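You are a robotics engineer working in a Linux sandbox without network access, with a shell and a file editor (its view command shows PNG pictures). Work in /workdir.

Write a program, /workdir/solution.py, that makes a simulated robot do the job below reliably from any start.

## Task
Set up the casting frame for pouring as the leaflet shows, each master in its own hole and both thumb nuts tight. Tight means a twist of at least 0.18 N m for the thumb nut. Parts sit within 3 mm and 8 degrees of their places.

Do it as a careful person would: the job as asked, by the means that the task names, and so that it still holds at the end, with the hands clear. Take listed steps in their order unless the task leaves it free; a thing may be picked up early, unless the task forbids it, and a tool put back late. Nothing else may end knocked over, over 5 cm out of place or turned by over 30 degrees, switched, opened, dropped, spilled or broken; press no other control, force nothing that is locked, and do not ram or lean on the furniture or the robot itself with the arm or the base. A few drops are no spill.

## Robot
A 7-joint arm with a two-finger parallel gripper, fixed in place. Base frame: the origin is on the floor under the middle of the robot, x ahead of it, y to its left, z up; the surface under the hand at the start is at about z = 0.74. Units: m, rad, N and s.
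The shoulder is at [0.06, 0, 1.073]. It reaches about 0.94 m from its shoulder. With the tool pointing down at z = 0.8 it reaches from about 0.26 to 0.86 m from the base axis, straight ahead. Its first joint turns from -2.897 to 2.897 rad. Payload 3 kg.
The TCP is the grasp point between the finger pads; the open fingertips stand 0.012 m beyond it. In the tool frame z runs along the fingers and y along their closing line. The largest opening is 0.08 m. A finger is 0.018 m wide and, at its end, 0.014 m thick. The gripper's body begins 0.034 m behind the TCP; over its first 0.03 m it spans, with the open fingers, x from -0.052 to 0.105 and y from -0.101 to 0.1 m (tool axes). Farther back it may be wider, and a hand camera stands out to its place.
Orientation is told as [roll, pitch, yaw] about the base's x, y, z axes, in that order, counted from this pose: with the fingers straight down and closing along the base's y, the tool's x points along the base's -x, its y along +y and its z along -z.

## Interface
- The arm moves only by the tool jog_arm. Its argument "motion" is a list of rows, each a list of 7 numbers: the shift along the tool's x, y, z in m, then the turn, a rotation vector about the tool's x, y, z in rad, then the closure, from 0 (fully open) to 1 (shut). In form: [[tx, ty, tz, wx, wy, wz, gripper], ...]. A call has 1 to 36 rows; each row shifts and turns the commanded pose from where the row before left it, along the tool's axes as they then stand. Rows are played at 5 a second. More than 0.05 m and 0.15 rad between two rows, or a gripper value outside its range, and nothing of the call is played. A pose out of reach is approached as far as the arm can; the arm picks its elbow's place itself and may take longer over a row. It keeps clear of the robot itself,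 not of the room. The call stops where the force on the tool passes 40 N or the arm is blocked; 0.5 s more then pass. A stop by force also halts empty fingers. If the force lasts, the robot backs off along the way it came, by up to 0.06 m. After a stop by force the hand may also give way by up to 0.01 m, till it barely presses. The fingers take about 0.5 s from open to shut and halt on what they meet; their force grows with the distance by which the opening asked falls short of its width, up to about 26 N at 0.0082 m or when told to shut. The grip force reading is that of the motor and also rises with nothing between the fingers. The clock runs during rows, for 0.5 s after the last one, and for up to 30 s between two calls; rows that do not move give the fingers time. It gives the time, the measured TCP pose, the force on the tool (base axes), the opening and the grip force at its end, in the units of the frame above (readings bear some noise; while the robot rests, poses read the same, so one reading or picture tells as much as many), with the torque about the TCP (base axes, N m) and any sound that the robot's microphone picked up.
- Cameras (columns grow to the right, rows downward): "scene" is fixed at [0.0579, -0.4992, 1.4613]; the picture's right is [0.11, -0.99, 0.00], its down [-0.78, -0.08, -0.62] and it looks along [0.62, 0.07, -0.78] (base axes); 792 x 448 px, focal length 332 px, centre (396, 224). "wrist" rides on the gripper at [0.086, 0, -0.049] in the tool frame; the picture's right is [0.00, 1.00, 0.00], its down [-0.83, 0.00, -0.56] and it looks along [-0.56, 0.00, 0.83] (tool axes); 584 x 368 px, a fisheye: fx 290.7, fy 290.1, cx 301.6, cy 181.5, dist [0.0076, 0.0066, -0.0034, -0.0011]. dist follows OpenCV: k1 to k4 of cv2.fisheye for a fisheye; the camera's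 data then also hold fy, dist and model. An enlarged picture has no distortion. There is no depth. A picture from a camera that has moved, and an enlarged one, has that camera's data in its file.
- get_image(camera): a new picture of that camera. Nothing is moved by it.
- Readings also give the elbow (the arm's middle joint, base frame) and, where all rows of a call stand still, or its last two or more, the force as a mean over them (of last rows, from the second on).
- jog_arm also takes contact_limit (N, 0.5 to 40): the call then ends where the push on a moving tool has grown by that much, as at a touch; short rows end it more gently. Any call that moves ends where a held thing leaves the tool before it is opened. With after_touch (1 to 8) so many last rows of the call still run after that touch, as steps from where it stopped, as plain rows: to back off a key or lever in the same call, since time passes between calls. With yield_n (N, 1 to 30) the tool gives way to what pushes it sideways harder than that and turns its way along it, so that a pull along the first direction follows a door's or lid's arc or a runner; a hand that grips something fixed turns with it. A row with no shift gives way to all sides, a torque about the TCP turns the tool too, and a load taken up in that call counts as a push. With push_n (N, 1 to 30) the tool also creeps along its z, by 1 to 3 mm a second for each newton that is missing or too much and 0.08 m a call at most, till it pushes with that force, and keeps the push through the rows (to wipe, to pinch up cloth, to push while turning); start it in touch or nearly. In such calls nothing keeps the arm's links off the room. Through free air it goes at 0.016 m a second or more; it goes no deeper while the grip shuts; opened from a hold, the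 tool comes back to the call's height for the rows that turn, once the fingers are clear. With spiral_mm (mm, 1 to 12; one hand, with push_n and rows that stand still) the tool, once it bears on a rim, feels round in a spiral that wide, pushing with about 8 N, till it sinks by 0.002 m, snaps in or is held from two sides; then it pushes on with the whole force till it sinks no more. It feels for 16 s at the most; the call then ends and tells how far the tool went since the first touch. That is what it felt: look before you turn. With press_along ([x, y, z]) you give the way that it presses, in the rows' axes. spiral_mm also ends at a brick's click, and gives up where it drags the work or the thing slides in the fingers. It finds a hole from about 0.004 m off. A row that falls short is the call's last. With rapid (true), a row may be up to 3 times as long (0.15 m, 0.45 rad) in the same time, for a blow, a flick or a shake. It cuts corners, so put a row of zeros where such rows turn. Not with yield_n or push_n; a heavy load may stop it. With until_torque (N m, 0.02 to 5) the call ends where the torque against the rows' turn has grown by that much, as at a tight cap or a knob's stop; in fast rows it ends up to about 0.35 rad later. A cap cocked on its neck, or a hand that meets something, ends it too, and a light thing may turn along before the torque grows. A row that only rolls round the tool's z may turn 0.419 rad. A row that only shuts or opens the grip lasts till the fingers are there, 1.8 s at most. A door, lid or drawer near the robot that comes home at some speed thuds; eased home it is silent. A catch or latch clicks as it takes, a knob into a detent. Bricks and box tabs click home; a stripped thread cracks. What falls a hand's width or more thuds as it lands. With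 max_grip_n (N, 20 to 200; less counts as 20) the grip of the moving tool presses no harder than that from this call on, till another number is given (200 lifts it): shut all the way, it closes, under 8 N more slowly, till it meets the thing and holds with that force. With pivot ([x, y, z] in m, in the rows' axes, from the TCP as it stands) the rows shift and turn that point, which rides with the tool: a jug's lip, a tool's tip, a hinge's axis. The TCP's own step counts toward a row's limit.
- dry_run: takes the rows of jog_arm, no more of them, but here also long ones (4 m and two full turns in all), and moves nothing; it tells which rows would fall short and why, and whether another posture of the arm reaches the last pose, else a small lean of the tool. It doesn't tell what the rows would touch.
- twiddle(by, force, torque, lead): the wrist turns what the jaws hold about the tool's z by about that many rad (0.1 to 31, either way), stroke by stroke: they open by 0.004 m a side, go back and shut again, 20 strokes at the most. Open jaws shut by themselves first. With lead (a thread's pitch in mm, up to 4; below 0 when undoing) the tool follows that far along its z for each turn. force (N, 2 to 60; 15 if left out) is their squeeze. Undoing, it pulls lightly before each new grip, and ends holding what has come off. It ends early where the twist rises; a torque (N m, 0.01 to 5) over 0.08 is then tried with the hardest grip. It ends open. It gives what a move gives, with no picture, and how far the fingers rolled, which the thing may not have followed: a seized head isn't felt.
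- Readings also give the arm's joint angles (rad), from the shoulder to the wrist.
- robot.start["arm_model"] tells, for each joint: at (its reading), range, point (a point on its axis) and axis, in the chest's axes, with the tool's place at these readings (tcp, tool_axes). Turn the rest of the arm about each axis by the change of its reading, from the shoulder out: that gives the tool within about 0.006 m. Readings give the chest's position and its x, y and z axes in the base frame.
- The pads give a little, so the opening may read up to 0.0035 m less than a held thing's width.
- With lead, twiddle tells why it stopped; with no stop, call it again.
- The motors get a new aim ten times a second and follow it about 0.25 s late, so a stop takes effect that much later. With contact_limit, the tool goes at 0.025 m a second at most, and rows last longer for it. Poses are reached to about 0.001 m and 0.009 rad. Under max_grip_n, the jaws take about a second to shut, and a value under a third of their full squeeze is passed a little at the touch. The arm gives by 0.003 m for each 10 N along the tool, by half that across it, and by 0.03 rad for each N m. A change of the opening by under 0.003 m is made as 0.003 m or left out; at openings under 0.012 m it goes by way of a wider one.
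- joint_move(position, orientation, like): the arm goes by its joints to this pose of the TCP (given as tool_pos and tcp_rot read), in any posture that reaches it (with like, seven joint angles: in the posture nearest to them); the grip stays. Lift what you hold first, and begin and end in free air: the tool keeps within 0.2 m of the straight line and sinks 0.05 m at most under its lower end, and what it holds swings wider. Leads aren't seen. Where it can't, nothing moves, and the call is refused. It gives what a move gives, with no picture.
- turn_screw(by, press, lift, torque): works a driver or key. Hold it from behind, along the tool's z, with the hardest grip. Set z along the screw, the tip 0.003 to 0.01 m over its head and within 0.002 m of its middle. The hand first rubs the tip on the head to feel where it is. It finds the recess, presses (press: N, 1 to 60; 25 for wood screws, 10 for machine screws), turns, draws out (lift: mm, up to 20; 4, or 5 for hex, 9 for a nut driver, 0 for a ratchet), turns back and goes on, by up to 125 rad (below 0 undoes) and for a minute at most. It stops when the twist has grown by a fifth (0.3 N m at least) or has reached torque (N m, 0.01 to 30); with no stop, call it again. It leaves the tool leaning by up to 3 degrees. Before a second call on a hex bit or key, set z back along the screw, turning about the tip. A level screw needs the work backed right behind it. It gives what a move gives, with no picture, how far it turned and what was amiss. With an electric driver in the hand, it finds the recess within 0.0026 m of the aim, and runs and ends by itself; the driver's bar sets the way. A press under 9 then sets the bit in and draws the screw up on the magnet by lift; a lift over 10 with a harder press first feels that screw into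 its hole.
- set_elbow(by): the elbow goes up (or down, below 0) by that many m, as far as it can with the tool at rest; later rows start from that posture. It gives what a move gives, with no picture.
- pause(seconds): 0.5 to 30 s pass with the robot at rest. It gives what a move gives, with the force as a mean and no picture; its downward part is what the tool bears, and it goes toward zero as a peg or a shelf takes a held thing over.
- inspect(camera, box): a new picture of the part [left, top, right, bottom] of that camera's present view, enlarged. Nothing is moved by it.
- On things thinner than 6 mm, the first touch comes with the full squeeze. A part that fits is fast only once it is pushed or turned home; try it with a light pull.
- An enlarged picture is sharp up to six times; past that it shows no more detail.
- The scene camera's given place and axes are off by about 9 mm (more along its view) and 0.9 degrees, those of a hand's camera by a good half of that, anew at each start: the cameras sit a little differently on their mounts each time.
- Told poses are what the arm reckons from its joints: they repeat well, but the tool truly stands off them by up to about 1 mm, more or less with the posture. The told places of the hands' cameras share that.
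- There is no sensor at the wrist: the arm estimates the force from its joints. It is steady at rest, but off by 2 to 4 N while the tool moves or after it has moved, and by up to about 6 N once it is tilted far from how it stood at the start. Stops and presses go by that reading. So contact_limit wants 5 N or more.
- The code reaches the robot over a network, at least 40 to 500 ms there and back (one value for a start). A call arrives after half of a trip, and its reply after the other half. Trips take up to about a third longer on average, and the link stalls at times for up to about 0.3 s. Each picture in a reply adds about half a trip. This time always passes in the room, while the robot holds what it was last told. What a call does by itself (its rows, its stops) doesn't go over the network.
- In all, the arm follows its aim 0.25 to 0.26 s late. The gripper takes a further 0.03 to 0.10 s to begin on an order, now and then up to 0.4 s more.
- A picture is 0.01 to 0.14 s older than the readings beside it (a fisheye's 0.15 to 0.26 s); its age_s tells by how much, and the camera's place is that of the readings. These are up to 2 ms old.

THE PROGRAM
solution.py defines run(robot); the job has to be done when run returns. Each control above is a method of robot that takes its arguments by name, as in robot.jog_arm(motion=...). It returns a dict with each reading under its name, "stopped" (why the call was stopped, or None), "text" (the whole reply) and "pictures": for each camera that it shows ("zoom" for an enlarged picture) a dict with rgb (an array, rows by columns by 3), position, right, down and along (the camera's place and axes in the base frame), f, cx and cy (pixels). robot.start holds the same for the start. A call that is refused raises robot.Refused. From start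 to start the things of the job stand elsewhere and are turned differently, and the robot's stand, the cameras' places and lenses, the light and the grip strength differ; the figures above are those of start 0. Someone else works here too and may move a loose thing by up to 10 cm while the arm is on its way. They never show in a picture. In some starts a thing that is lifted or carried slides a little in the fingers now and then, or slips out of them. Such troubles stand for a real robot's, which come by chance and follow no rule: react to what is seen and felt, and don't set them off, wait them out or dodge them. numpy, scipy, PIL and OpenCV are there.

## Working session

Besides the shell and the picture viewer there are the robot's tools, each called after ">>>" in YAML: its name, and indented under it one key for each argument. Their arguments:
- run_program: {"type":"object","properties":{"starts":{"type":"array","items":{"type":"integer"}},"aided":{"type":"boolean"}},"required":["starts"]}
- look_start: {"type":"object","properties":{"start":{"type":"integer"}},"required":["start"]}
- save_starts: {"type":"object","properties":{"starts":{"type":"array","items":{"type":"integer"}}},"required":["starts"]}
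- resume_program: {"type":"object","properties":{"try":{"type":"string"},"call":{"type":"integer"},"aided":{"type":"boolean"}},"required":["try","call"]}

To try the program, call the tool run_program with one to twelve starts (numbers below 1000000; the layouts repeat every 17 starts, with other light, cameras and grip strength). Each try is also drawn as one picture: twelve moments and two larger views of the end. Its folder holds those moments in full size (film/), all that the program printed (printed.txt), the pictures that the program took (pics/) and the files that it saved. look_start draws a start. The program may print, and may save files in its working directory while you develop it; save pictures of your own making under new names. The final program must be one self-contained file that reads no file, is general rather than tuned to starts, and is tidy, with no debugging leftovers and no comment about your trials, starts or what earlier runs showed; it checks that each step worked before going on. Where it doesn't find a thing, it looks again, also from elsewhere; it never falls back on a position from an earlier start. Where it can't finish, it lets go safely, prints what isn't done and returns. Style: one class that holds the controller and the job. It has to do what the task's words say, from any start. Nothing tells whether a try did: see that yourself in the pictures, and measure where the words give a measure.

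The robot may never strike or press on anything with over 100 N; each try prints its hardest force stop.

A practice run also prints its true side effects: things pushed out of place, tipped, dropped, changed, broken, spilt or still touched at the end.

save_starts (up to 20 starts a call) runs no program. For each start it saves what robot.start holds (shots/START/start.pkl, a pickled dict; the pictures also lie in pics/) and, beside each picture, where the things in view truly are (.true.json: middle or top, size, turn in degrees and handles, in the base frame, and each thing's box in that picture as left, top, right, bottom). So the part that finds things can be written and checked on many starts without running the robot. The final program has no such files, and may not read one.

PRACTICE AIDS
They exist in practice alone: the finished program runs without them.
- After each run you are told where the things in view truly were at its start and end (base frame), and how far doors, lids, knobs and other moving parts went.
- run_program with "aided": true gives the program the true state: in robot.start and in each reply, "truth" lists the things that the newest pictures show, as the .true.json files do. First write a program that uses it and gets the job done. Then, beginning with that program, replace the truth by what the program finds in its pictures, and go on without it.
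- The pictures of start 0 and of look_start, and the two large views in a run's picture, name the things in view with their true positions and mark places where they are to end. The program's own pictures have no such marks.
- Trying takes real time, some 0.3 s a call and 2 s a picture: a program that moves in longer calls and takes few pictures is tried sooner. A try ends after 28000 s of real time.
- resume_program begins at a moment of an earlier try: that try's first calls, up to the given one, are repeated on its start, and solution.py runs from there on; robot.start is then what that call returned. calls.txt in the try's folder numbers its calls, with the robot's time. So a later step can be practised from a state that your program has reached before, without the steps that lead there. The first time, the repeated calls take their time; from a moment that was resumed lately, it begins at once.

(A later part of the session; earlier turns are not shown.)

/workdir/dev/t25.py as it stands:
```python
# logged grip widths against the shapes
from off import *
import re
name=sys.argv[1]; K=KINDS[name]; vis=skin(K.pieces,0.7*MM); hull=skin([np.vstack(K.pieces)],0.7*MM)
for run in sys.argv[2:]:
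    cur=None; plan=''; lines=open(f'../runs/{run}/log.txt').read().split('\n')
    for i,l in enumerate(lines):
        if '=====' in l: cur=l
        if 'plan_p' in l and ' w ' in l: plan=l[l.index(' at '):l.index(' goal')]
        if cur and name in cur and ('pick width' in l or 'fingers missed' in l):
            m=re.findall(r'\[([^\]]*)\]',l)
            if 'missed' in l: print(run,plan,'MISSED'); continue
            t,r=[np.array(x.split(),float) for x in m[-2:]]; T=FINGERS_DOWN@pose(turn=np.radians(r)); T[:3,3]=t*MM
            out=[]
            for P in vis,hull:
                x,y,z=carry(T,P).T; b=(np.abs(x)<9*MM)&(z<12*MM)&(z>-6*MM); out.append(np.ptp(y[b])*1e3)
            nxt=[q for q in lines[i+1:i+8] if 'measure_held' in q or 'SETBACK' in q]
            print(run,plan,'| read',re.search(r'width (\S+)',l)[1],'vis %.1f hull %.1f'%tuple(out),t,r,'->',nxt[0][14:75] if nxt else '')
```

View /workdir/m.png

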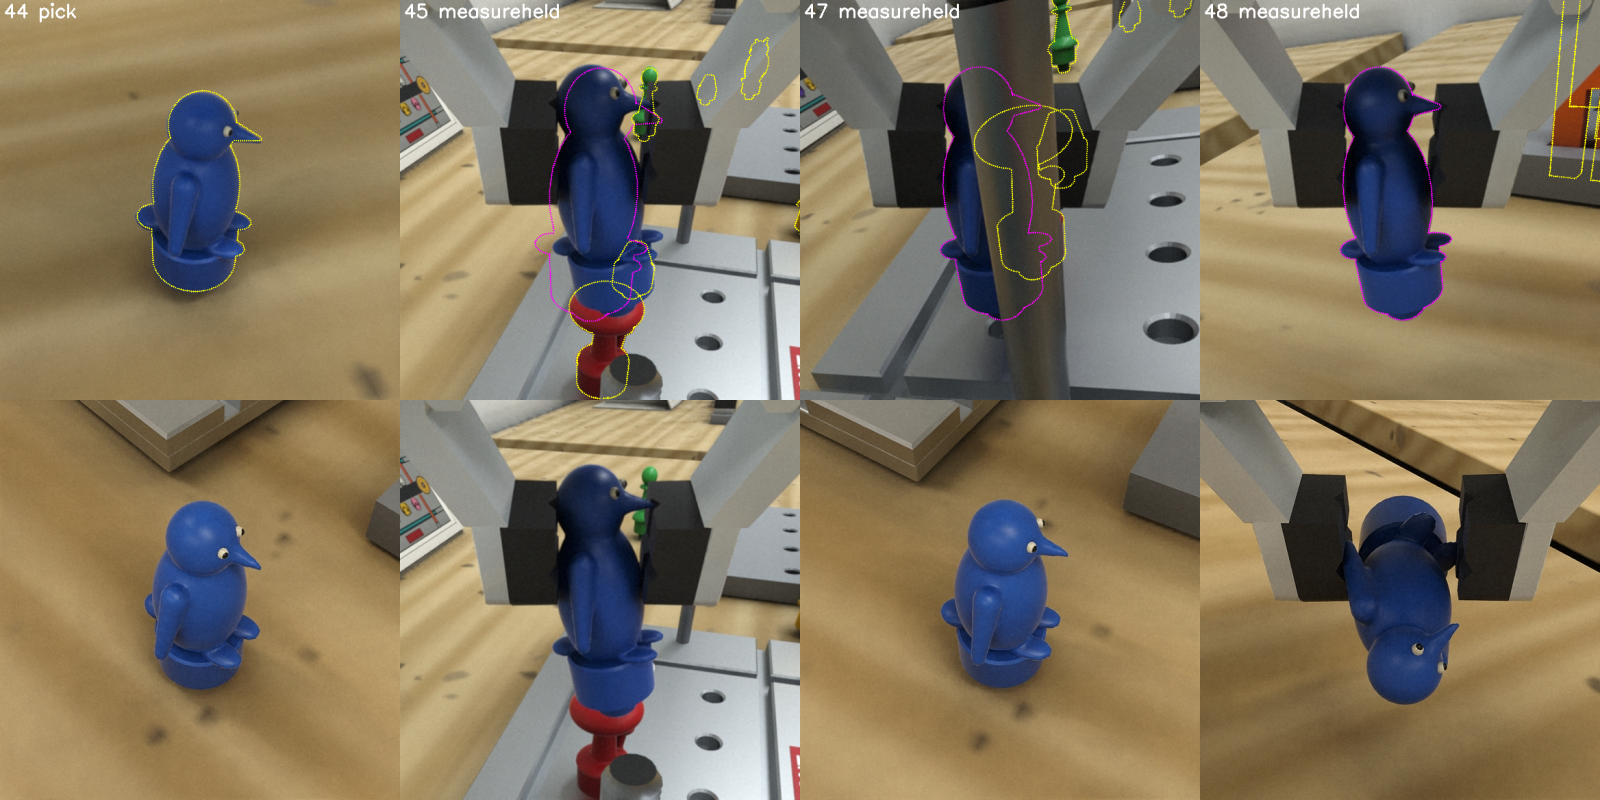

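```bash
cd /workdir && grep -n -B7 "SETBACK" runs/016_start1/log.txt | grep -v "lower False\|sight_nut\|twiddle\|turn_nut" | head -24 | cut -c1-190; echo; grep -n -B5 "SETBACK" runs/016_start2/log.txt | cut -c1-190; grep -n "rake\|=====" runs/016_start2/log.txt | tail -32 | cut -c1-150
```

```text
10- 116.3 #54  pick width 18.8 force [-2.6, 1.6, -2.2] [ 6.  -0.  21.9] [ 9.3 22.8 44.2]
11- 121.1 #56  fit v23 0.82 moved [-0.3 0.6 -0.2 y-0.0 t1.7]
12- 121.1 #56  fit v23 0.86 moved [-1.3 1.5 0.0 y-1.3 t3.2]
13- 121.1 #56  fit v23 0.09 moved [-0.1 4.0 15.7 y0.2 t6.3]
14- 121.1 #56  measure_held [ 6.7  0.1 21.9] [10.  24.5 44. ] TRUE d[ 0.   0.6 -0.6] tilt 1 vs 2
15- 121.1 #57  fit_plate v24 0.00 moved [-0.7 0.3 -0.0 y0.3 t0.0]
16: 121.1 #57  SETBACK in insert the plate is not where it was
--
369-1173.0 #623  fit v193 0.96 moved [-0.3 -0.2 0.2 y0.1 t0.2]
370-1173.0 #623  is_home True [-0.3 -0.1 0.7 y0.1 t0.2]
371-1173.0 #623  review []
372-1173.0 #623  ===== thumb nut move 0 13 real 989
373-1184.2 #629  fit_anew v196 [477.4 -83.5 739.7 y-5.3 t0.0] 0.88
374-1184.2 #629  plan_placing at [ 0.3  0.  17. ] pitch 0 w 29.9 goal [649.6 12.0 832.3 y21.1 t0.0]
375-1190.7 #632  fit v199 0.00 moved [-0.1 0.2 -0.0 y0.0 t0.0]
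376:1190.7 #632  SETBACK in pick the thumb nut has been moved
--
453-1351.8 #750  fit v234 0.99 moved [0.3 0.1 0.2 y0.1 t0.4]
454-1351.8 #750  measure_held [-0.9  0.2 16.1] [-0.2 -0.4  0.1] TRUE d[-0.4  0.8 -0.8] tilt 1 vs 1
455-1351.8 #751  fit v235 0.89 moved [-0.0 -0.2 -0.1 y-0.0 t0.0]
457-1357.3 #754       ! jog_arm stopped in row 5: the force on the tool changed by as much a force: [-1.4, 0.0, -0.6] wrist_torque: [0.12, -0.09, -0.06] width: 0.0287
458-1358.2 #755  rise 10.1
459:1358.2 #755  SETBACK in insert the thumb nut does not go home
--

11- 111.7 #54  fit v22 0.82 moved [-0.7 0.2 0.1 y-0.2 t1.0]
12- 111.7 #54  fit v22 0.47 moved [19.3 2.7 7.3 y-0.5 t7.8]
13- 111.7 #54  fit v22 0.44 moved [40.9 3.5 14.6 y1.3 t42.5]
14- 111.7 #54  measure_held [ 5.  -0.3 22. ] [ 32.3   4.1 161.9] TRUE d[ 0.4  0.6 -0.2] tilt 0 vs 1
15- 111.7 #55  fit_plate v23 0.00 moved [1.1 -0.0 -0.0 y0.1 t0.0]
16: 111.7 #55  SETBACK in insert the plate is not where it was
--
362-1138.6 #640  fit v200 0.00 moved [0.0 -0.0 -0.0 y0.0 t0.0]
363-1138.6 #640  fit v200 0.00 moved [0.0 -0.0 -0.0 y0.0 t0.0]
364-1138.6 #640  fit v200 0.00 moved [0.0 -0.0 -0.0 y0.0 t0.0]
365-1138.6 #640  measure_held [ 2.2 -0.  15.9] [ 18.9   0.  179. ] TRUE d[0.1 0.4 0.3] tilt 0 vs 0
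366-1138.6 #641  fit v201 0.29 moved [0.3 -0.0 -0.2 y-0.0 t0.0]
367:1138.6 #641  SETBACK in insert the plate is not where it was
205: 738.5 #417  ===== review
224: 748.4 #423  ===== long wall move 0 8 real 631
239: 800.9 #454  ===== long wall move 1 8 real 681
242: 810.8 #460  ===== long wall move 0 9 real 688
261: 857.6 #491  ===== long wall move 1 9 real 733
264: 867.6 #497  ===== review
287: 876.4 #503  ===== short wall move 0 10 real 753
302: 937.6 #534  ===== short wall move 1 10 real 816
305: 948.8 #540  ===== short wall move 0 11 real 824
321:1008.9 #571  ===== short wall move 1 11 real 891
324:1017.7 #577  ===== review
349:1026.9 #583  ===== clamp bar move 0 12 real 904
352:1064.8 #599  rake [826.8 -407.8 758.0 y171.7 t35.0] pull [-54.4   7.9   0. ] force [-0.4, 0.8, -0.3]
356:1096.8 #622  ===== clamp bar move 1 12 real 953
379:1180.8 #673  ===== clamp bar move 2 12 real 1016
394:1240.6 #704  ===== clamp bar move 3 12 real 1063
397:1250.5 #710  ===== review
408:1259.0 #716  ===== mushroom move 2 1 real 1076
422:1319.0 #748  ===== mushroom move 3 1 real 1114
425:1332.2 #754  ===== thumb nut move 0 13 real 1123
448:1387.3 #793  ===== thumb nut move 1 13 real 1175
451:1396.9 #799  ===== thumb nut move 0 14 real 1183
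462:1442.4 #825  ===== thumb nut move 1 14 real 1212
473:1484.3 #851  ===== thumb nut move 2 14 real 1239
484:1531.1 #877  ===== thumb nut move 3 14 real 1268
495:1575.3 #903  ===== thumb nut move 4 14 real 1297
506:1620.0 #929  ===== thumb nut move 5 14 real 1325
517:1663.3 #955  ===== thumb nut move 6 14 real 1351
528:1707.8 #981  ===== thumb nut move 7 14 real 1374
539:1750.7 #1007  ===== thumb nut move 8 14 real 1398
550:1796.8 #1033  ===== thumb nut move 9 14 real 1423
551:1796.8 #1033  ===== stand_clear
```

```bash
cd /workdir/dev && for k in cone mushroom pawn rabbit owl cat; do echo $k; python3 t25.py $k 016_start0 016_start1 016_start2 016_start3 | sed 's/ \[[^]]*\] \[[^]]*\] -> easure_held/ ->/' | cut -c1-150; done; grep -h "is_home" ../runs/016_start[012]/log.txt | grep -v "#1[0-9][0-9][0-9]" | cut -c14-70 | awk '{printf "%s | ", $0; if (NR%3==0) print ""}'
```

```text
cone
016_start0  at [-0.   0.  20.6] pitch 0 w 19.8 | read 18.9 vis 20.0 hull 20.0 [ 0.2  0.  20.4] [ 0.  -0.2 30. ] -> asure_held [-0.   0.1 20.7] [-0.2 -
016_start0  at [-1.5 -0.4 22. ] pitch 12 w 19.8 | read 18.9 vis 20.0 hull 20.0 -> [ 3.4  0.1 22.6] [ -1.5  13.2 -13.8] TRUE d[ 0.5 
016_start1  at [-2.3  2.3 22.4] pitch 24 w 19.7 | read 18.8 vis 20.0 hull 20.0 [ 6.  -0.  21.9] [ 9.3 22.8 44.2] -> asure_held [ 6.7  0.1 21.9] [10.  
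016_start1  at [ 0.1  0.1 20.5] pitch 0 w 19.9 | read 18.9 vis 20.0 hull 20.0 -> [-0.1  0.3 21.3] [  0.2   0.2 -30.6] TRUE d[ 0.  
016_start1  at [ 1.3 -0.7 22.9] pitch 12 w 19.8 | read 18.8 vis 20.0 hull 20.0 -> [-3.8  0.1 22.3] [ -4.1 -14.1  30.1] TRUE d[ 0.5 
016_start2  at [ 3.5  1.  22.9] pitch 24 w 19.8 | read 18.7 vis 20.0 hull 20.0 [ 5.6  0.1 21.9] [ 33.8   4.3 161.9] -> asure_held [ 5.  -0.3 22. ] [ 3
016_start2  at [-0.   0.  20.6] pitch 0 w 19.8 | read 18.9 vis 20.0 hull 20.0 -> [-0.9 -0.1 20.8] [-0.  -1.4 28.5] TRUE d[ 1.3  0.
016_start2  at [ 1.2  1.2 22.9] pitch 12 w 19.7 | read 18.4 vis 20.0 hull 20.0 -> [-3.2 -0.2 23.3] [  5.5 -12.8 -45.1] TRUE d[ 0.7 
016_start3  at [-0.   0.  23.1] pitch 0 w 19.8 | read 18.5 vis 20.0 hull 20.0 [ 0.2 -0.  23. ] [ 0.  -0.1 29.8] -> asure_held [-0.8 -0.4 23.4] [-0.5 -
mushroom
016_start0  at [-0.1  0.  43.6] pitch 0 w 26.0 | read 24.0 vis 26.2 hull 26.2 [ 0.  -0.  43.3] [   0.3   -0.1 -149.9] -> asure_held [-1.3  0.  43.6] [
016_start1  at [ 3.6 -2.1 47.7] pitch 35 w 26.0 | read 24.2 vis 26.2 hull 26.2 -> [-24.4   0.1  41.7] [ -9.7 -34.6  30. ] TRUE d[0.
016_start2  at [ 0.1  0.  46.3] pitch 0 w 26.0 | read 24.7 vis 26.3 hull 26.3 -> [ 0.4  0.3 46.5] [ 0.7  0.3 -1. ] TRUE d[-0.3  0.
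016_start2  at [-0.   0.6 16.8] pitch 0 w 29.9 | read 29.3 vis 20.0 hull 24.2 -> [-1.3 -0.4 16.3] [-0.6  0.6 89.5] TRUE d[ 0.5  1.
016_start3  at [ 0.8 -0.5 46.4] pitch 12 w 26.0 | read 23.9 vis 26.2 hull 26.2 [ 8.2  0.2 45.7] [ -15.6    4.7 -149.5] -> asure_held [ 7.4  0.7 45.4] 
pawn
016_start0  at [ 0.1 -0.  56.2] pitch 0 w 13.9 | read 13.6 vis 14.2 hull 16.7 -> [ 0.4 -0.2 56.1] [-0.6 -0.1  0.7] TRUE d[ 1.   1.
016_start1  at [ 0.1 -0.  56.2] pitch 0 w 13.9 | read 12.7 vis 14.2 hull 16.3 -> [ 0.4 -4.  56.6] [-4.8 -0.2  1.9] TRUE d[-1.5 -0.
016_start2  at [ 0.1 -0.  56.2] pitch 0 w 13.9 | read 13.9 vis 14.2 hull 16.6 -> [ 0.4  0.9 55.8] [ 1.7  0.2 -0.4] TRUE d[1.  0.2 
rabbit
016_start0  at [-0.  -1.5 33. ] pitch 24 w 15.8 | read 15.0 vis 16.0 hull 18.3 -> [-11.8  -0.   31.5] [-18.4 -19.1  87.4] TRUE d[ 1
016_start1  at [-0.6 -1.9 23.6] pitch 12 w 19.9 | read 18.8 vis 20.0 hull 20.0 -> [ 2.8  0.3 22.9] [ -8.   10.9 -75.8] TRUE d[-2.9 
016_start2  at [-0.   3.8 32.1] pitch 12 w 15.8 | read 13.9 vis 16.0 hull 18.2 -> [ 3.4 -0.4 32.8] [10.3  9.8 88.3] TRUE d[ 2.4 -0.
016_start2  at [-0.  -6.5 42.4] pitch 12 w 10.7 | read 10.1 vis 11.0 hull 15.0 -> [-1.9 -0.1 42.8] [-8.5 -9.1 90. ] TRUE d[ 2.7 -0.
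owl
016_start0  at [ 0.   1.3 43. ] pitch 0 w 26.6 | read 25.3 vis 26.8 hull 26.8 -> [ 3.   0.2 42.3] [  -0.8    0.2 -105.9] TRUE d[ 2
016_start1  at [ 0.   1.3 43. ] pitch 0 w 26.6 | read 25.6 vis 26.8 hull 26.8 -> [ 0.6  0.3 42.4] [   0.3   -0.8 -105.8] TRUE d[ 0
016_start2  at [ 0.   1.3 43. ] pitch 0 w 26.6 | read 25.4 vis 26.8 hull 26.8 -> [-1.  -0.6 43.1] [ 0.2  0.1 76.7] TRUE d[-0.4 -0.
cat
016_start0  at [ 0.1 -3.4 54.3] pitch 0 w 12.8 | read 13.4 vis 13.0 hull 15.8 -> [-2.5  2.8 55.5] [   2.8    6.3 -136.7] TRUE d[ 1
016_start1  at [ 0.1 -3.4 54.3] pitch 0 w 12.8 | read 13.3 vis 13.0 hull 15.8 -> [-2.7  1.  55.1] [   1.7    3.2 -134.1] TRUE d[-0
016_start2  at [ 0.1 -3.4 54.1] pitch 0 w 12.0 | read 12.2 vis 12.2 hull 14.4 -> [ 0.4 -8.  53.9] [-14.3  -1.2  -2.2] TRUE d[-2.  
s_home True [0.6 -0.3 0.1 y0.0 t1.4] | is_home True [-0.4 -0.0 0.1 y0.2 t1.1] | is_home True [-0.1 -0.4 0.3 y-0.1 t0.2] | 
is_home True [-0.1 0.3 -0.4 y0.0 t0.2] | is_home True [-0.3 0.1 0.2 y0.0 t1.8] | is_home True [0.4 -0.2 -0.2 y1.0 t0.1] | 
is_home True [0.2 -0.0 0.1 y-0.0 t0.2] | is_home True [-0.1 0.2 0.1 y0.2 t0.3] | is_home True [-0.1 -0.2 0.5 y0.0 t1.3] | 
is_home True [-0.2 -0.0 -0.1 y-0.5 t1.4] | is_home True [-0.1 0.2 0.1 y0.1 t0.6] | is_home True [0.3 -0.2 -0.2 y-0.0 t0.2] | 
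is_home True [-0.4 0.1 0.3 y0.0 t1.9] | is_home True [0.2 -0.0 0.3 y0.4 t0.2] | is_home True [0.0 -0.1 0.1 y-0.1 t0.3] | 
is_home True [-0.2 0.2 0.3 y-0.9 t0.6] | is_home True [-0.7 0.5 0.4 y0.1 t0.6] | is_home True [-0.7 0.6 0.5 y0.2 t0.4] | 
is_home True [-0.1 -0.4 0.3 y-0.0 t2.0] | is_home True [-0.2 0.2 0.3 y-1.8 t1.5] | is_home True [-0.2 0.2 0.2 y-0.0 t0.3] | 
is_home True [0.1 -0.1 0.1 y0.0 t0.3] | is_home True [-1.1 -0.7 0.1 y-0.0 t1.8] | is_home True [0.1 0.1 -0.1 y0.9 t0.2] | 
is_home True [-0.1 -0.2 0.1 y-0.2 t0.2] | is_home True [-0.5 0.2 0.1 y-0.1 t0.9] | is_home True [-0.6 -0.1 0.1 y0.1 t0.2] | 
is_home True [-0.6 0.6 0.4 y-0.1 t0.2] | is_home True [-0.3 0.1 -0.1 y-0.2 t0.0] | is_home True [-1.9 -2.1 -0.3 y0.6 t1.2] | 
is_home True [-0.9 -0.4 0.6 y-0.0 t1.8] | is_home True [0.6 -0.1 0.5 y0.2 t1.5] | is_home True [0.7 0.0 0.5 y0.5 t0.4] | 
is_home True [1.0 -0.4 0.3 y0.0 t0.3] | is_home True [-0.4 -0.7 -1.1 y-0.0 t0.5] | is_home True [0.6 -0.3 0.7 y0.7 t1.0] | 
is_home True [0.9 -0.4 0.4 y0.2 t0.1] | is_home True [0.3 0.0 0.5 y0.1 t0.8] | is_home True [-0.1 1.8 0.3 y-0.0 t2.0] | 
is_home True [-0.3 0.9 0.7 y-0.1 t0.5] | is_home True [0.0 3.0 0.3 y-0.2 t1.7] | is_home True [0.2 -1.5 0.3 y-0.1 t1.0] | 
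is_home True [0.5 0.2 0.3 y0.2 t0.4] | is_home True [-0.6 -0.8 -1.1 y-0.0 t1.0] | is_home True [0.4 -0.2 0.5 y0.4 t1.1] | 
is_home True [0.7 -0.2 0.3 y-0.0 t0.2] | is_home True [0.0 0.2 0.4 y0.4 t1.0] | is_home True [-0.3 1.8 0.8 y-0.1 t2.2] | 
is_home True [-0.1 1.3 1.6 y0.1 t1.1] | is_home True [0.0 3.2 0.1 y-0.2 t1.9] | is_home True [0.1 -0.0 0.6 y-0.0 t0.4] | 
is_home True [0.1 0.6 0.7 y-0.0 t1.5] | is_home True [0.3 0.1 0.2 y4.2 t0.9] | is_home True [-0.1 0.4 0.0 y0.9 t0.1] | 
is_home True [0.3 0.1 0.1 y0.0 t0.2] | is_home True [-0.3 -0.1 0.3 y-0.0 t1.2] | is_home True [0.2 0.2 0.4 y-0.1 t0.3] | 
is_home True [-0.2 0.4 0.3 y0.1 t0.2] | is_home True [-0.1 0.1 0.3 y0.8 t0.4] | is_home True [0.3 0.3 0.5 y-0.0 t1.9] | 
is_home True [0.0 -0.1 0.1 y2.6 t1.2] | is_home True [0.1 0.1 0.1 y0.8 t0.3] | is_home True [-0.0 -0.1 -0.0 y0.0 t0.2] | 
is_home True [-0.4 0.2 0.1 y0.0 t1.6] | is_home True [0.2 -0.3 0.3 y1.0 t0.3] | is_home True [-0.3 0.1 0.1 y0.3 t0.3] | 
is_home True [-0.1 -0.0 0.3 y-0.6 t0.5] | is_home True [0.7 -0.4 0.9 y0.0 t0.5] | is_home True [1.3 -0.4 1.2 y-0.1 t0.4] | 
is_home True [0.2 0.4 0.3 y-0.0 t1.4] | is_home True [0.2 -0.1 0.4 y3.5 t1.0] | is_home True [0.1 -0.0 0.3 y0.7 t0.1] | 
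is_home True [0.0 -0.1 0.3 y0.0 t0.2] | is_home True [-0.8 0.3 -0.8 y-0.0 t2.3] | is_home True [-0.0 -0.3 0.4 y0.6 t0.4] | 
is_home True [-0.4 -0.0 0.0 y0.4 t0.1] | is_home True [-0.1 0.1 -0.0 y-0.4 t0.5] | is_home True [0.8 -0.2 1.0 y-0.0 t0.5] | 
is_home True [1.3 -0.4 0.7 y-0.0 t0.2] | is_home True [0.2 -1.2 -0.1 y0.1 t1.2] | is_home True [-1.3 0.7 -0.0 y0.3 t0.4] | 
is_home True [0.5 0.4 0.5 y-0.0 t1.8] | is_home True [0.4 0.1 0.5 y3.3 t0.9] | is_home True [0.5 0.2 0.3 y1.0 t0.2] | 
is_home True [0.1 -0.4 0.4 y0.0 t0.2] | is_home True [0.2 0.4 -0.6 y-0.0 t1.3] | is_home True [0.1 0.0 0.2 y-0.4 t0.4] | 
is_home True [-0.0 0.3 -0.0 y0.2 t0.0] | is_home True [0.1 0.3 0.0 y-0.8 t0.4] | is_home True [0.3 -0.2 1.1 y-0.1 t0.6] | 
is_home True [0.5 -2.5 1.0 y-0.0 t1.5] | is_home True [0.2 -0.4 0.2 y0.1 t0.7] | is_home True [0.2 -0.4 -0.2 y-0.1 t0.3] | 
is_home True [0.1 0.2 0.5 y0.1 t0.4] | is_home True [0.2 0.1 -0.2 y-0.0 t0.4] | is_home True [0.3 0.2 0.1 y-0.4 t0.7] | 
is_home True [-0.1 0.2 0.1 y0.2 t0.2] | is_home True [0.2 0.3 -0.1 y-0.5 t0.6] | is_home True [0.1 -1.1 1.1 y0.1 t0.2] | 
is_home True [0.2 -2.6 1.1 y0.0 t1.8] | is_home True [0.1 -0.7 -0.0 y-0.2 t0.6] | is_home True [-0.3 -0.1 0.7 y0.1 t0.2] | 
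is_home True [-1.7 -1.6 8.4 y0.0 t0.6] | is_home True [-0.4 0.1 0.2 y-0.0 t0.7] | is_home True [-0.3 0.4 -0.7 y1.0 t1.0] | 
is_home True [0.1 -0.1 -0.0 y-0.1 t0.1] | is_home True [-0.2 0.1 -0.1 y-0.0 t0.4] | is_home True [-0.1 -0.1 0.3 y0.0 t0.6] | 
is_home True [0.4 0.5 0.3 y-0.9 t0.4] | is_home True [-0.5 -0.0 0.3 y-1.8 t0.2] | is_home True [-0.4 0.5 0.0 y2.8 t0.2] | 
is_home True [0.3 -0.1 -0.2 y-0.0 t1.1] | is_home True [-0.0 0.3 -0.3 y1.7 t0.8] | is_home True [-0.1 -0.0 -0.3 y0.3 t0.1] | 
is_home True [-0.1 -0.2 -0.5 y-0.0 t0.3] | is_home True [-0.1 0.3 -0.4 y0.0 t1.7] | is_home True [0.2 -0.0 -0.3 y0.1 t0.5] | 
is_home True [-0.1 -0.2 -0.3 y-1.8 t0.1] | is_home True [-0.1 -0.1 -0.2 y4.0 t0.4] | is_home True [0.3 -0.2 0.5 y0.1 t0.2] | 
is_home True [-0.1 0.5 1.1 y0.0 t0.5] | is_home True [0.1 -0.1 0.6 y-0.0 t1.6] | is_home True [0.0 0.4 0.2 y2.4 t0.6] | 
is_home True [-0.1 -0.1 0.3 y0.4 t0.2] | is_home True [-0.3 -0.1 -0.0 y-0.0 t0.5] | is_home True [0.6 0.2 -0.6 y-0.0 t0.9] | 
is_home True [-0.2 -0.1 0.2 y-0.3 t0.4] | is_home True [-0.2 -0.2 0.2 y-1.6 t0.1] | is_home True [-0.2 -0.2 0.3 y2.5 t0.2] | 
is_home True [0.7 -0.3 1.2 y0.0 t0.2] | is_home True [0.1 0.2 0.8 y0.0 t0.2] | is_home True [-0.4 1.1 0.1 y-0.2 t0.6] | 
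is_home True [0.5 -0.9 0.1 y-0.1 t0.2] | is_home True [-0.4 0.6 -0.0 y3.2 t0.9] | is_home True [-0.3 0.3 0.2 y0.5 t0.3] | 
is_home True [-0.6 0.3 -0.0 y0.0 t0.4] | is_home True [0.7 0.1 -1.7 y0.0 t0.8] | is_home True [0.0 0.3 -0.2 y0.1 t0.6] | 
is_home True [-0.3 -0.1 0.1 y-1.9 t0.4] | is_home True [-0.4 -0.0 0.1 y2.6 t0.3] | is_home True [-0.2 0.0 1.0 y0.1 t0.3] | 
is_home True [-0.5 0.2 0.9 y0.1 t0.5] | is_home True [0.1 0.7 -0.1 y0.1 t0.0] | is_home True [0.1 -0.4 -0.3 y-0.1 t0.2] | 
is_home True [-0.3 -0.5 0.4 y0.0 t1.2] | is_home False [-0.4 0.5 -0.3 y6.1 t0.6] | is_home True [-0.4 -0.1 0.5 y0.1 t0.3] | 
is_home True [0.2 -0.0 -0.4 y-0.1 t0.2] | is_home True [-0.3 -0.1 0.3 y0.0 t0.3] | is_home False [-0.5 0.6 0.3 y76.6 t0.9] | 
is_home True [-0.5 0.7 -0.6 y-3.3 t1.2] | is_home True [2.7 0.3 7.7 y-0.0 t0.7] | 
```

```bash
cd /workdir && wc -l src/*.py && cat src/a_head.py src/b_shapes.py
```

```text
   93 src/a_head.py
  189 src/b_shapes.py
  150 src/c_arm.py
  329 src/d_see.py
  242 src/e_survey.py
  195 src/f_plan.py
  383 src/g_job.py
 1581 total
"""Sets up the casting frame: masters, walls, clamp bar and thumb nuts, in the leaflet's order.

Every part is measured by fitting its shape to the wrist camera's pictures: on the table, in the
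fingers and at its place. Poses are 4 x 4 matrices in m; the parts' dimensions are given in mm.
"""
from itertools import product
from types import SimpleNamespace

import cv2
import numpy as np
from scipy import ndimage
from scipy.spatial import ConvexHull, cKDTree
from scipy.spatial.transform import Rotation

MM = 1e-3
UP = np.array([0.0, 0.0, 1.0])
SHOULDER = np.array([0.06, 0.0, 0.0])
FINGERS_DOWN = np.diag([-1.0, 1.0, -1.0, 1.0])


def pose(at=(0, 0, 0), turn=(0, 0, 0)):
    """The pose with this place and rotation vector."""
    matrix = np.eye(4)
    matrix[:3, :3] = Rotation.from_rotvec(np.array(turn, float)).as_matrix()
    matrix[:3, 3] = at
    return matrix


def upright(at, yaw):
    return pose(at, yaw * UP)


def inverse(matrix):
    return np.linalg.inv(matrix)


def carry(matrix, points):
    return np.asarray(points, float) @ matrix[:3, :3].T + matrix[:3, 3]


def shifted(matrix, by):
    return pose(by) @ matrix


def turn_of(matrix):
    return Rotation.from_matrix(matrix[..., :3, :3]).as_rotvec()


def yaw_of(matrix):
    return np.arctan2(matrix[1, 0], matrix[0, 0])


def tilt_of(matrix):
    return np.arccos(np.clip(matrix[2, 2], -1, 1))


def wrap(angle):
    return (angle + np.pi) % (2 * np.pi) - np.pi


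def norm(vectors):
    return np.linalg.norm(vectors, axis=-1)


def heading(angle):
    return np.array([np.cos(angle), np.sin(angle), 0.0])


def polar(point):
    """Bearing and distance from the shoulder's upright axis."""
    x, y = point[0] - SHOULDER[0], point[1] - SHOULDER[1]
    return np.arctan2(y, x), np.hypot(x, y)


def to_course(tool):
    """A tool pose as bearing, distance, height, lean (two numbers) and roll, in which paths are drawn."""
    bearing, distance = polar(tool[:3, 3])
    local = upright((0, 0, 0), -bearing) @ tool @ FINGERS_DOWN
    axis = np.cross(UP, local[:3, 2])
    lean = axis / max(norm(axis), 1e-9) * tilt_of(local)
    roll = yaw_of(pose(turn=-lean) @ local)
    return np.array([bearing, distance, tool[2, 3], lean[0], lean[1], wrap(roll - MID_ROLL) + MID_ROLL])


def from_course(course):
    bearing, distance, height, side, forward, roll = course
    return (upright(SHOULDER + distance * heading(bearing) + height * UP, bearing)
            @ pose(turn=(side, forward, 0)) @ upright((0, 0, 0), roll) @ FINGERS_DOWN)


MID_ROLL = 0.785
CAMERA = pose((0.086, 0, -0.049))
CAMERA[:3, :3] = np.array([[0, -0.8277, -0.5611], [1, 0, 0], [0, -0.5611, 0.8277]]) / np.hypot(0.8277, 0.5611)


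def ball(x, y, z, *radii):
    count = 260 if max(radii) > 5 else 70
    height = (np.arange(count) + 0.5) * 2 / count - 1
    around = np.arange(count) * np.pi * (3 - np.sqrt(5))
    unit = np.c_[np.sqrt(1 - height ** 2) * np.cos(around), np.sqrt(1 - height ** 2) * np.sin(around), height]
    return (unit * radii * (1 + 1.5 / count) + [x, y, z]) * MM


def rod(*ends):
    return np.vstack([ball(*ends[:4]), ball(*ends[4:])])


def drum(*levels, x=0):
    """A round piece through these heights and radii."""
    ring = np.array([heading(angle) for angle in np.arange(40) * np.pi / 20])
    return np.vstack([ring * radius + [x, 0, z] for z, radius in zip(levels[::2], levels[1::2])]) * MM


def block(xs, ys, zs):
    return np.array([(x, y, z) for x in xs for y in ys for z in zs]) * MM


def pair(piece, axis=0):
    return piece, piece * np.where(np.arange(3) == axis, -1, 1)


def skin(pieces, spacing):
    """Points about this far apart on the faces of convex pieces."""
    points = []
    for piece in pieces:
        for a, b, c in piece[ConvexHull(piece).simplices]:
            count = int(max(norm(b - a), norm(c - a), norm(c - b)) / spacing) + 1
            u, v = np.array(np.triu_indices(count + 1))[..., None] / count
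            points.append(a + (b - a) * u + (c - a) * (1 - v))
    points = np.vstack(points)
    return points[np.unique(np.round(points / spacing), axis=0, return_index=True)[1]]


def figure(*pieces):
    """A master's origin is the end of its peg, and it faces along -y."""
    return [drum(0, 4, 1.1, 5, 6, 5), drum(6.1, 10, 16.3, 10, 17, 9.2), *pieces]


def long_wall():
    def length(x0, x1):
        return np.vstack([block((x0, x1), (-3, 3), (0, 70)), block((x0 + 1, x1 - 1), (-1.5, 1.5), (72,))])
    return [block((-95, 95), (-3, 3), (0, 36)), length(-76.1, 76.1), *pair(length(82.9, 95))]


def short_wall():
    return [block((-61, 61), (-3, 3), (36, 72)), block((-42.1, 42.1), (-3, 3), (0, 72)),
            *pair(block((48.9, 61), (-3, 3), (0, 72)))]


def fingers(opening):
    half = opening / 2 / MM
    pad = block((-9, 9), (half, half + 14), (-6, 12))
    link = np.vstack([block((-9, 9), (half + 6, half + 14), (-6,)), block((-11, 11), (half + 12, half + 26), (-25, -34))])
    return [*pair(pad, 1), *pair(link, 1)]


def kind(colour, pieces, turns, family):
    """A sort of part. `turns` tells in how many turns about its upright axis it looks the same, 0 if in all."""
    corners = np.vstack(pieces)
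    corners = corners[ConvexHull(corners).vertices]
    return SimpleNamespace(colour=colour, pieces=pieces, turns=turns, family=family, corners=corners,
                           middle=UP * corners[:, 2].max() / 2, radius=np.ptp(corners, axis=0).max() / 2,
                           small=family in ("master", "nut"), sunk=11 * MM if family == "wall" else -1,
                           skin=skin(pieces, 1.5 * MM))


KINDS = {
    "cone": kind("white", figure(drum(17, 9.1, 27.8, 4.9)), 0, "master"),
    "pawn": kind("green", figure(
        ball(0, 0, 51.5, 7.1), ball(0, 0, 43, 7.8, 7.8, 1.5), drum(23, 7.4, 43, 3.0),
        ball(0, 0, 18, 12.5, 12.5, 6)), 0, "master"),
    "mushroom": kind("red", figure(
        ball(0, 0, 41.5, 13.1, 13.1, 6.8), drum(18, 5, 38, 3.5), ball(0, 0, 17.3, 10, 10, 1.9),
        rod(7.3, -3.9, 19.3, 1.9, 9.9, -5.3, 27.5, 1.8), ball(9.5, -5.2, 27.3, 4.1, 4.1, 2.5)), 1, "master"),
    "penguin": kind("blue", figure(
        ball(0, 0, 29.8, 10.2, 9.4, 15.8), ball(0, -0.9, 47.5, 6.8), rod(0, -6.1, 47.5, 2.1, 0, -12.4, 46.5, 0.4),
        *pair(rod(9.1, 0, 39, 2.7, 14.1, 0.7, 25.5, 1.3)), *pair(ball(4.1, -7.8, 17.5, 2.8, 4.5, 1.2)),
        ball(0, 9.6, 18.2, 3.6, 4.2, 1.9)), 1, "master"),
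    "owl": kind("purple", figure(
        ball(0, 0, 31.5, 11.8, 10.5, 17.3), ball(0, -0.9, 48, 10.5, 9.1, 8.3), *pair(rod(5.6, 0, 52.2, 3, 9.1, 0, 58.5, 0.7)),
        *pair(ball(10.5, 1.2, 32.5, 2.8, 7, 11.2)), *pair(ball(4.1, -8.5, 18.2, 3.2, 3.9, 1.7)),
        rod(0, -9.1, 47.2, 1.9, 0, -11.6, 44.5, 0.5)), 1, "master"),
    "cat": kind("yellow", figure(
        ball(0, 1.9, 26.6, 9.2, 10.3, 11.1), ball(0, -1.5, 36.6, 6.5, 6.2, 8.1), ball(0, -3.4, 46.6, 6.9, 6.1, 5.8),
        *pair(rod(3.6, -2.6, 49.3, 2.5, 5.3, -2.6, 54.8, 0.7)), *pair(rod(2.9, -5.5, 34, 2.5, 3, -7.1, 18, 2.6)),
        *pair(ball(6.6, -1.4, 18, 2.8, 7, 2.2)), rod(0, 11.6, 19, 1.5, 9.4, 10, 18.4, 1.8),
        rod(9.4, 10, 18.4, 1.8, 12.2, 0.7, 18.4, 1.8), rod(12.2, 0.7, 18.4, 1.8, 11.1, -7, 18.6, 0.6)), 1, "master"),
    "rabbit": kind("pink", figure(
        ball(0, 2.2, 24.1, 8, 10.2, 9), ball(0, -4.7, 35.1, 5.5, 6.6, 5.1), *pair(ball(2.9, -1.4, 45.1, 1.9, 1.4, 7.8)),
        ball(0, 12.8, 21.2, 2.9), *pair(rod(2.6, -6.3, 27.6, 1.6, 2.3, -7.6, 17.8, 2.1)),
        *pair(ball(5.8, -0.9, 17.9, 2.7, 8.1, 2.3))), 1, "master"),
    "long wall": kind("teal", long_wall(), 2, "wall"),
    "short wall": kind("orange", short_wall(), 2, "wall"),
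    "clamp bar": kind("black", [block((-119, 119), (-10, 10), (0, 12))], 2, "bar"),
    "thumb nut": kind("yellow or glare", [drum(0, 9, 4, 9), drum(4, 14.6, 4.6, 15.1, 13.4, 15.1, 14, 14.6)], 0, "nut"),
}
# To the pads, the penguin with its flippers, feet and tail is one lump.
KINDS["penguin"].skin = skin([*figure(), np.vstack(KINDS["penguin"].pieces[2:])], 1.5 * MM)

# The leaflet's steps: each part's x, y, z and turn on the plate, whose FRONT label lies towards -y.
STEPS = [
    [("cone", 54, 20, 10, 0), ("mushroom", -18, 20, 10, 0), ("penguin", -54, 20, 10, 0), ("pawn", 18, 20, 10, 0)],
    [("cone", -54, -20, 10, 0), ("rabbit", 54, -20, 10, 0), ("owl", -18, -20, 10, 0), ("cat", 18, -20, 10, 0)],
    [("long wall", 0, 45.5, 8.8, 0), ("long wall", 0, -45.5, 8.8, 0)],
    [("short wall", 79.5, 0, 8.8, 90), ("short wall", -79.5, 0, 8.8, 90)],
    [("clamp bar", 0, 0, 80.8, 0)],
    [("thumb nut", -109, 0, 92.8, 0), ("thumb nut", 109, 0, 92.8, 0)],
]
PLATE_TOP, STUD_X, STUD_TOP = 16 * MM, 109 * MM, 107 * MM
PLATE = kind("grey", [block((-122, 122), (-70, 70), (0, 16))], 1, "plate")
STUDS = pair(drum(16, 4, 105, 4, 107, 2.6, x=109))
PLATE_SKIN = np.vstack([PLATE.skin, skin(STUDS, 1.5 * MM)])
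LABEL = kind("label", [block((-24, 24), (-66, -54), (15.8, 16))], 1, "label")
LEAFLET = kind("grey", [carry(pose((0, 0, 2 * MM), (-np.pi / 6, 0, 0)), block((-211, 211), (0, 3), (0, 300)))], 1, "leaflet")

# The hand's points with the fingers shut, and the way each moves as they open.
FINGER = np.vstack([block(np.linspace(-wide, wide, 7), np.linspace(inner, outer, 6), (z,)) for z, wide, inner, outer in (
    (12, 9, 0, 14), (6, 9, 0, 14), (0, 9, 0, 14), (-6, 9, 0, 14), (-11, 9.5, 6, 17), (-16, 10, 8, 20), (-21, 10.5, 10, 23),
    (-25, 11, 12, 26), (-30, 11, 12, 26))])
BODY = np.vstack([
    block(np.linspace(-24, 24, 10), np.linspace(-104, 104, 41), (-34,)),
    block((-24, 24), np.linspace(-104, 104, 41), (-42, -50)),
    block((-32, 32), np.linspace(-104, 104, 31), (-60, -75, -97)),
    block(np.linspace(-52, -28, 5), np.linspace(-20, 20, 7), (-46, -65, -83)),
    block(np.linspace(32, 85, 9), (-12, 0, 12), (-75,)),
    *[block((x,), np.linspace(-12, 12, 5), (z,)) for x, z in ((79, -66), (89, -60), (99, -53), (106, -63), (112, -74))],
    drum(-115, 46, -150, 60, -200, 60)])
HAND = np.vstack([*pair(FINGER, 1), BODY])
HAND_TRAVEL = np.outer(np.repeat([0.5, -0.5, 0], [len(FINGER), len(FINGER), len(BODY)]), [0, 1, 0])
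WRIST = ball(0, 0, 0, 60)[:130:2]

# The survey's map of the table.
CELL = 4 * MM
GRID = np.stack(np.meshgrid(np.arange(-0.5, 1.1, CELL), np.arange(-1.05, 1.05, CELL), [0]), -1)[:, :, 0]


def plate_edges():
    """Points on the edges of the plate's top faces, with the directions that lead off those faces."""
    marks = []

    def rectangle(x0, x1, y0, y1, sign=1):
        for side, x, y in (-sign, x0, y0), (sign, x1, y1):
            marks.extend((u, y, 0, side) for u in np.linspace(x0 + 3, x1 - 3, int(x1 - x0) // 6))
            marks.extend((x, v, side, 0) for v in np.linspace(y0 + 3, y1 - 3, int(y1 - y0) // 5))

    for xs in (-121, -83.5), (-75.5, 75.5), (83.5, 121):
        for ys in (-69, -49.5), (-41.5, 41.5), (49.5, 69):
            rectangle(*xs, *ys)
    rectangle(-24, 24, -66, -54, -1)
    for _, x, y, _, _ in STEPS[0] + STEPS[1]:
        marks.extend((x + 6.1 * u, y + 6.1 * v, -u, -v) for u, v, _ in map(heading, np.arange(16) * np.pi / 8))
    marks = np.array(marks)
    return np.c_[marks[:, :2] * MM, np.full(len(marks), PLATE_TOP)], np.c_[marks[:, 2:], np.zeros(len(marks))]


PLATE_EDGES, PLATE_EDGE_NORMALS = plate_edges()

# Ranges of hue (degrees), saturation, and brightness as a share of the table's.
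COLOURS = {
    "wood": (25, 50, 0.22, 0.6, 0.15, 9), "yellow": (28, 60, 0.66, 1, 0.2, 9), "orange": (8, 26, 0.62, 1, 0.15, 9),
    "red": (348, 367, 0.6, 1, 0.15, 9), "pink": (320, 358, 0.28, 0.62, 0.3, 9), "purple": (248, 305, 0.28, 1, 0.1, 9),
    "blue": (208, 242, 0.36, 1, 0.12, 9), "teal": (162, 198, 0.42, 1, 0.1, 9), "green": (75, 145, 0.33, 1, 0.1, 9),
    "grey": (0, 360, 0, 0.22, 0.35, 9), "white": (0, 360, 0, 0.26, 0.8, 9), "black": (0, 360, 0, 0.6, 0, 0.33),
    "label": (340, 375, 0.22, 1, 0.3, 9), "glare": (48, 72, 0.25, 1, 1.1, 9),
}
WOOD_RATIOS = np.array([1.145, 1.0, 0.712])

SURVEY_RINGS = (0.5, 0.22), (0.66, 0.1)
PITCHES = 0, -12, 12, -24, 24, -35, 35, -45, 45, -57, 57, -70, 70, -90, 90, -115, 115, -135, 135
GRIP, TIGHT, LEAD = 26, 0.35, 1.25 * MM
MOST_SETBACKS, MOST_MOVES = 30, 16
LEVEL = 9, 9, 0.15, 0.02, 0.02, 5
RELEASE, RAKE, UPRIGHT_REACH = 7 * MM, 60 * MM, 0.78

# How far over its seat a part first meets the frame, how far over it it may be let go, and the push (N) it may get.
INSERTIONS = {"master": (6 * MM, 2.5 * MM, 11), "long wall": (8 * MM, 3 * MM, 12), "short wall": (72 * MM, 3 * MM, 12),
              "clamp bar": (27 * MM, 4 * MM, 10), "thumb nut": (15 * MM, 11 * MM, 7)}
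# Where to try next, along the tool's level x and y, when a part is stopped at its entry.
ASIDE = np.array([(0, 0), (0, 0), (1, 0), (-1, 0), (0, 0.8), (0, -0.8), (2, 0), (-2, 0), (1, 1.5), (-1, -1.5)]) * MM
# How far (mm, degrees) a part may sit off its grasp, along and about the tool's axes: as a rule, and once it has slid.
IN_HAND_SPREADS = {True: ((1, 0.6, 0.25, 3, 1.2, 3), (6, 1, 9, 8, 15, 8)),
                   False: ((0.3, 0.1, 0.2, 0.1, 0.5, 0.15), (6, 0.1, 6, 0.1, 6, 0.15))}
```

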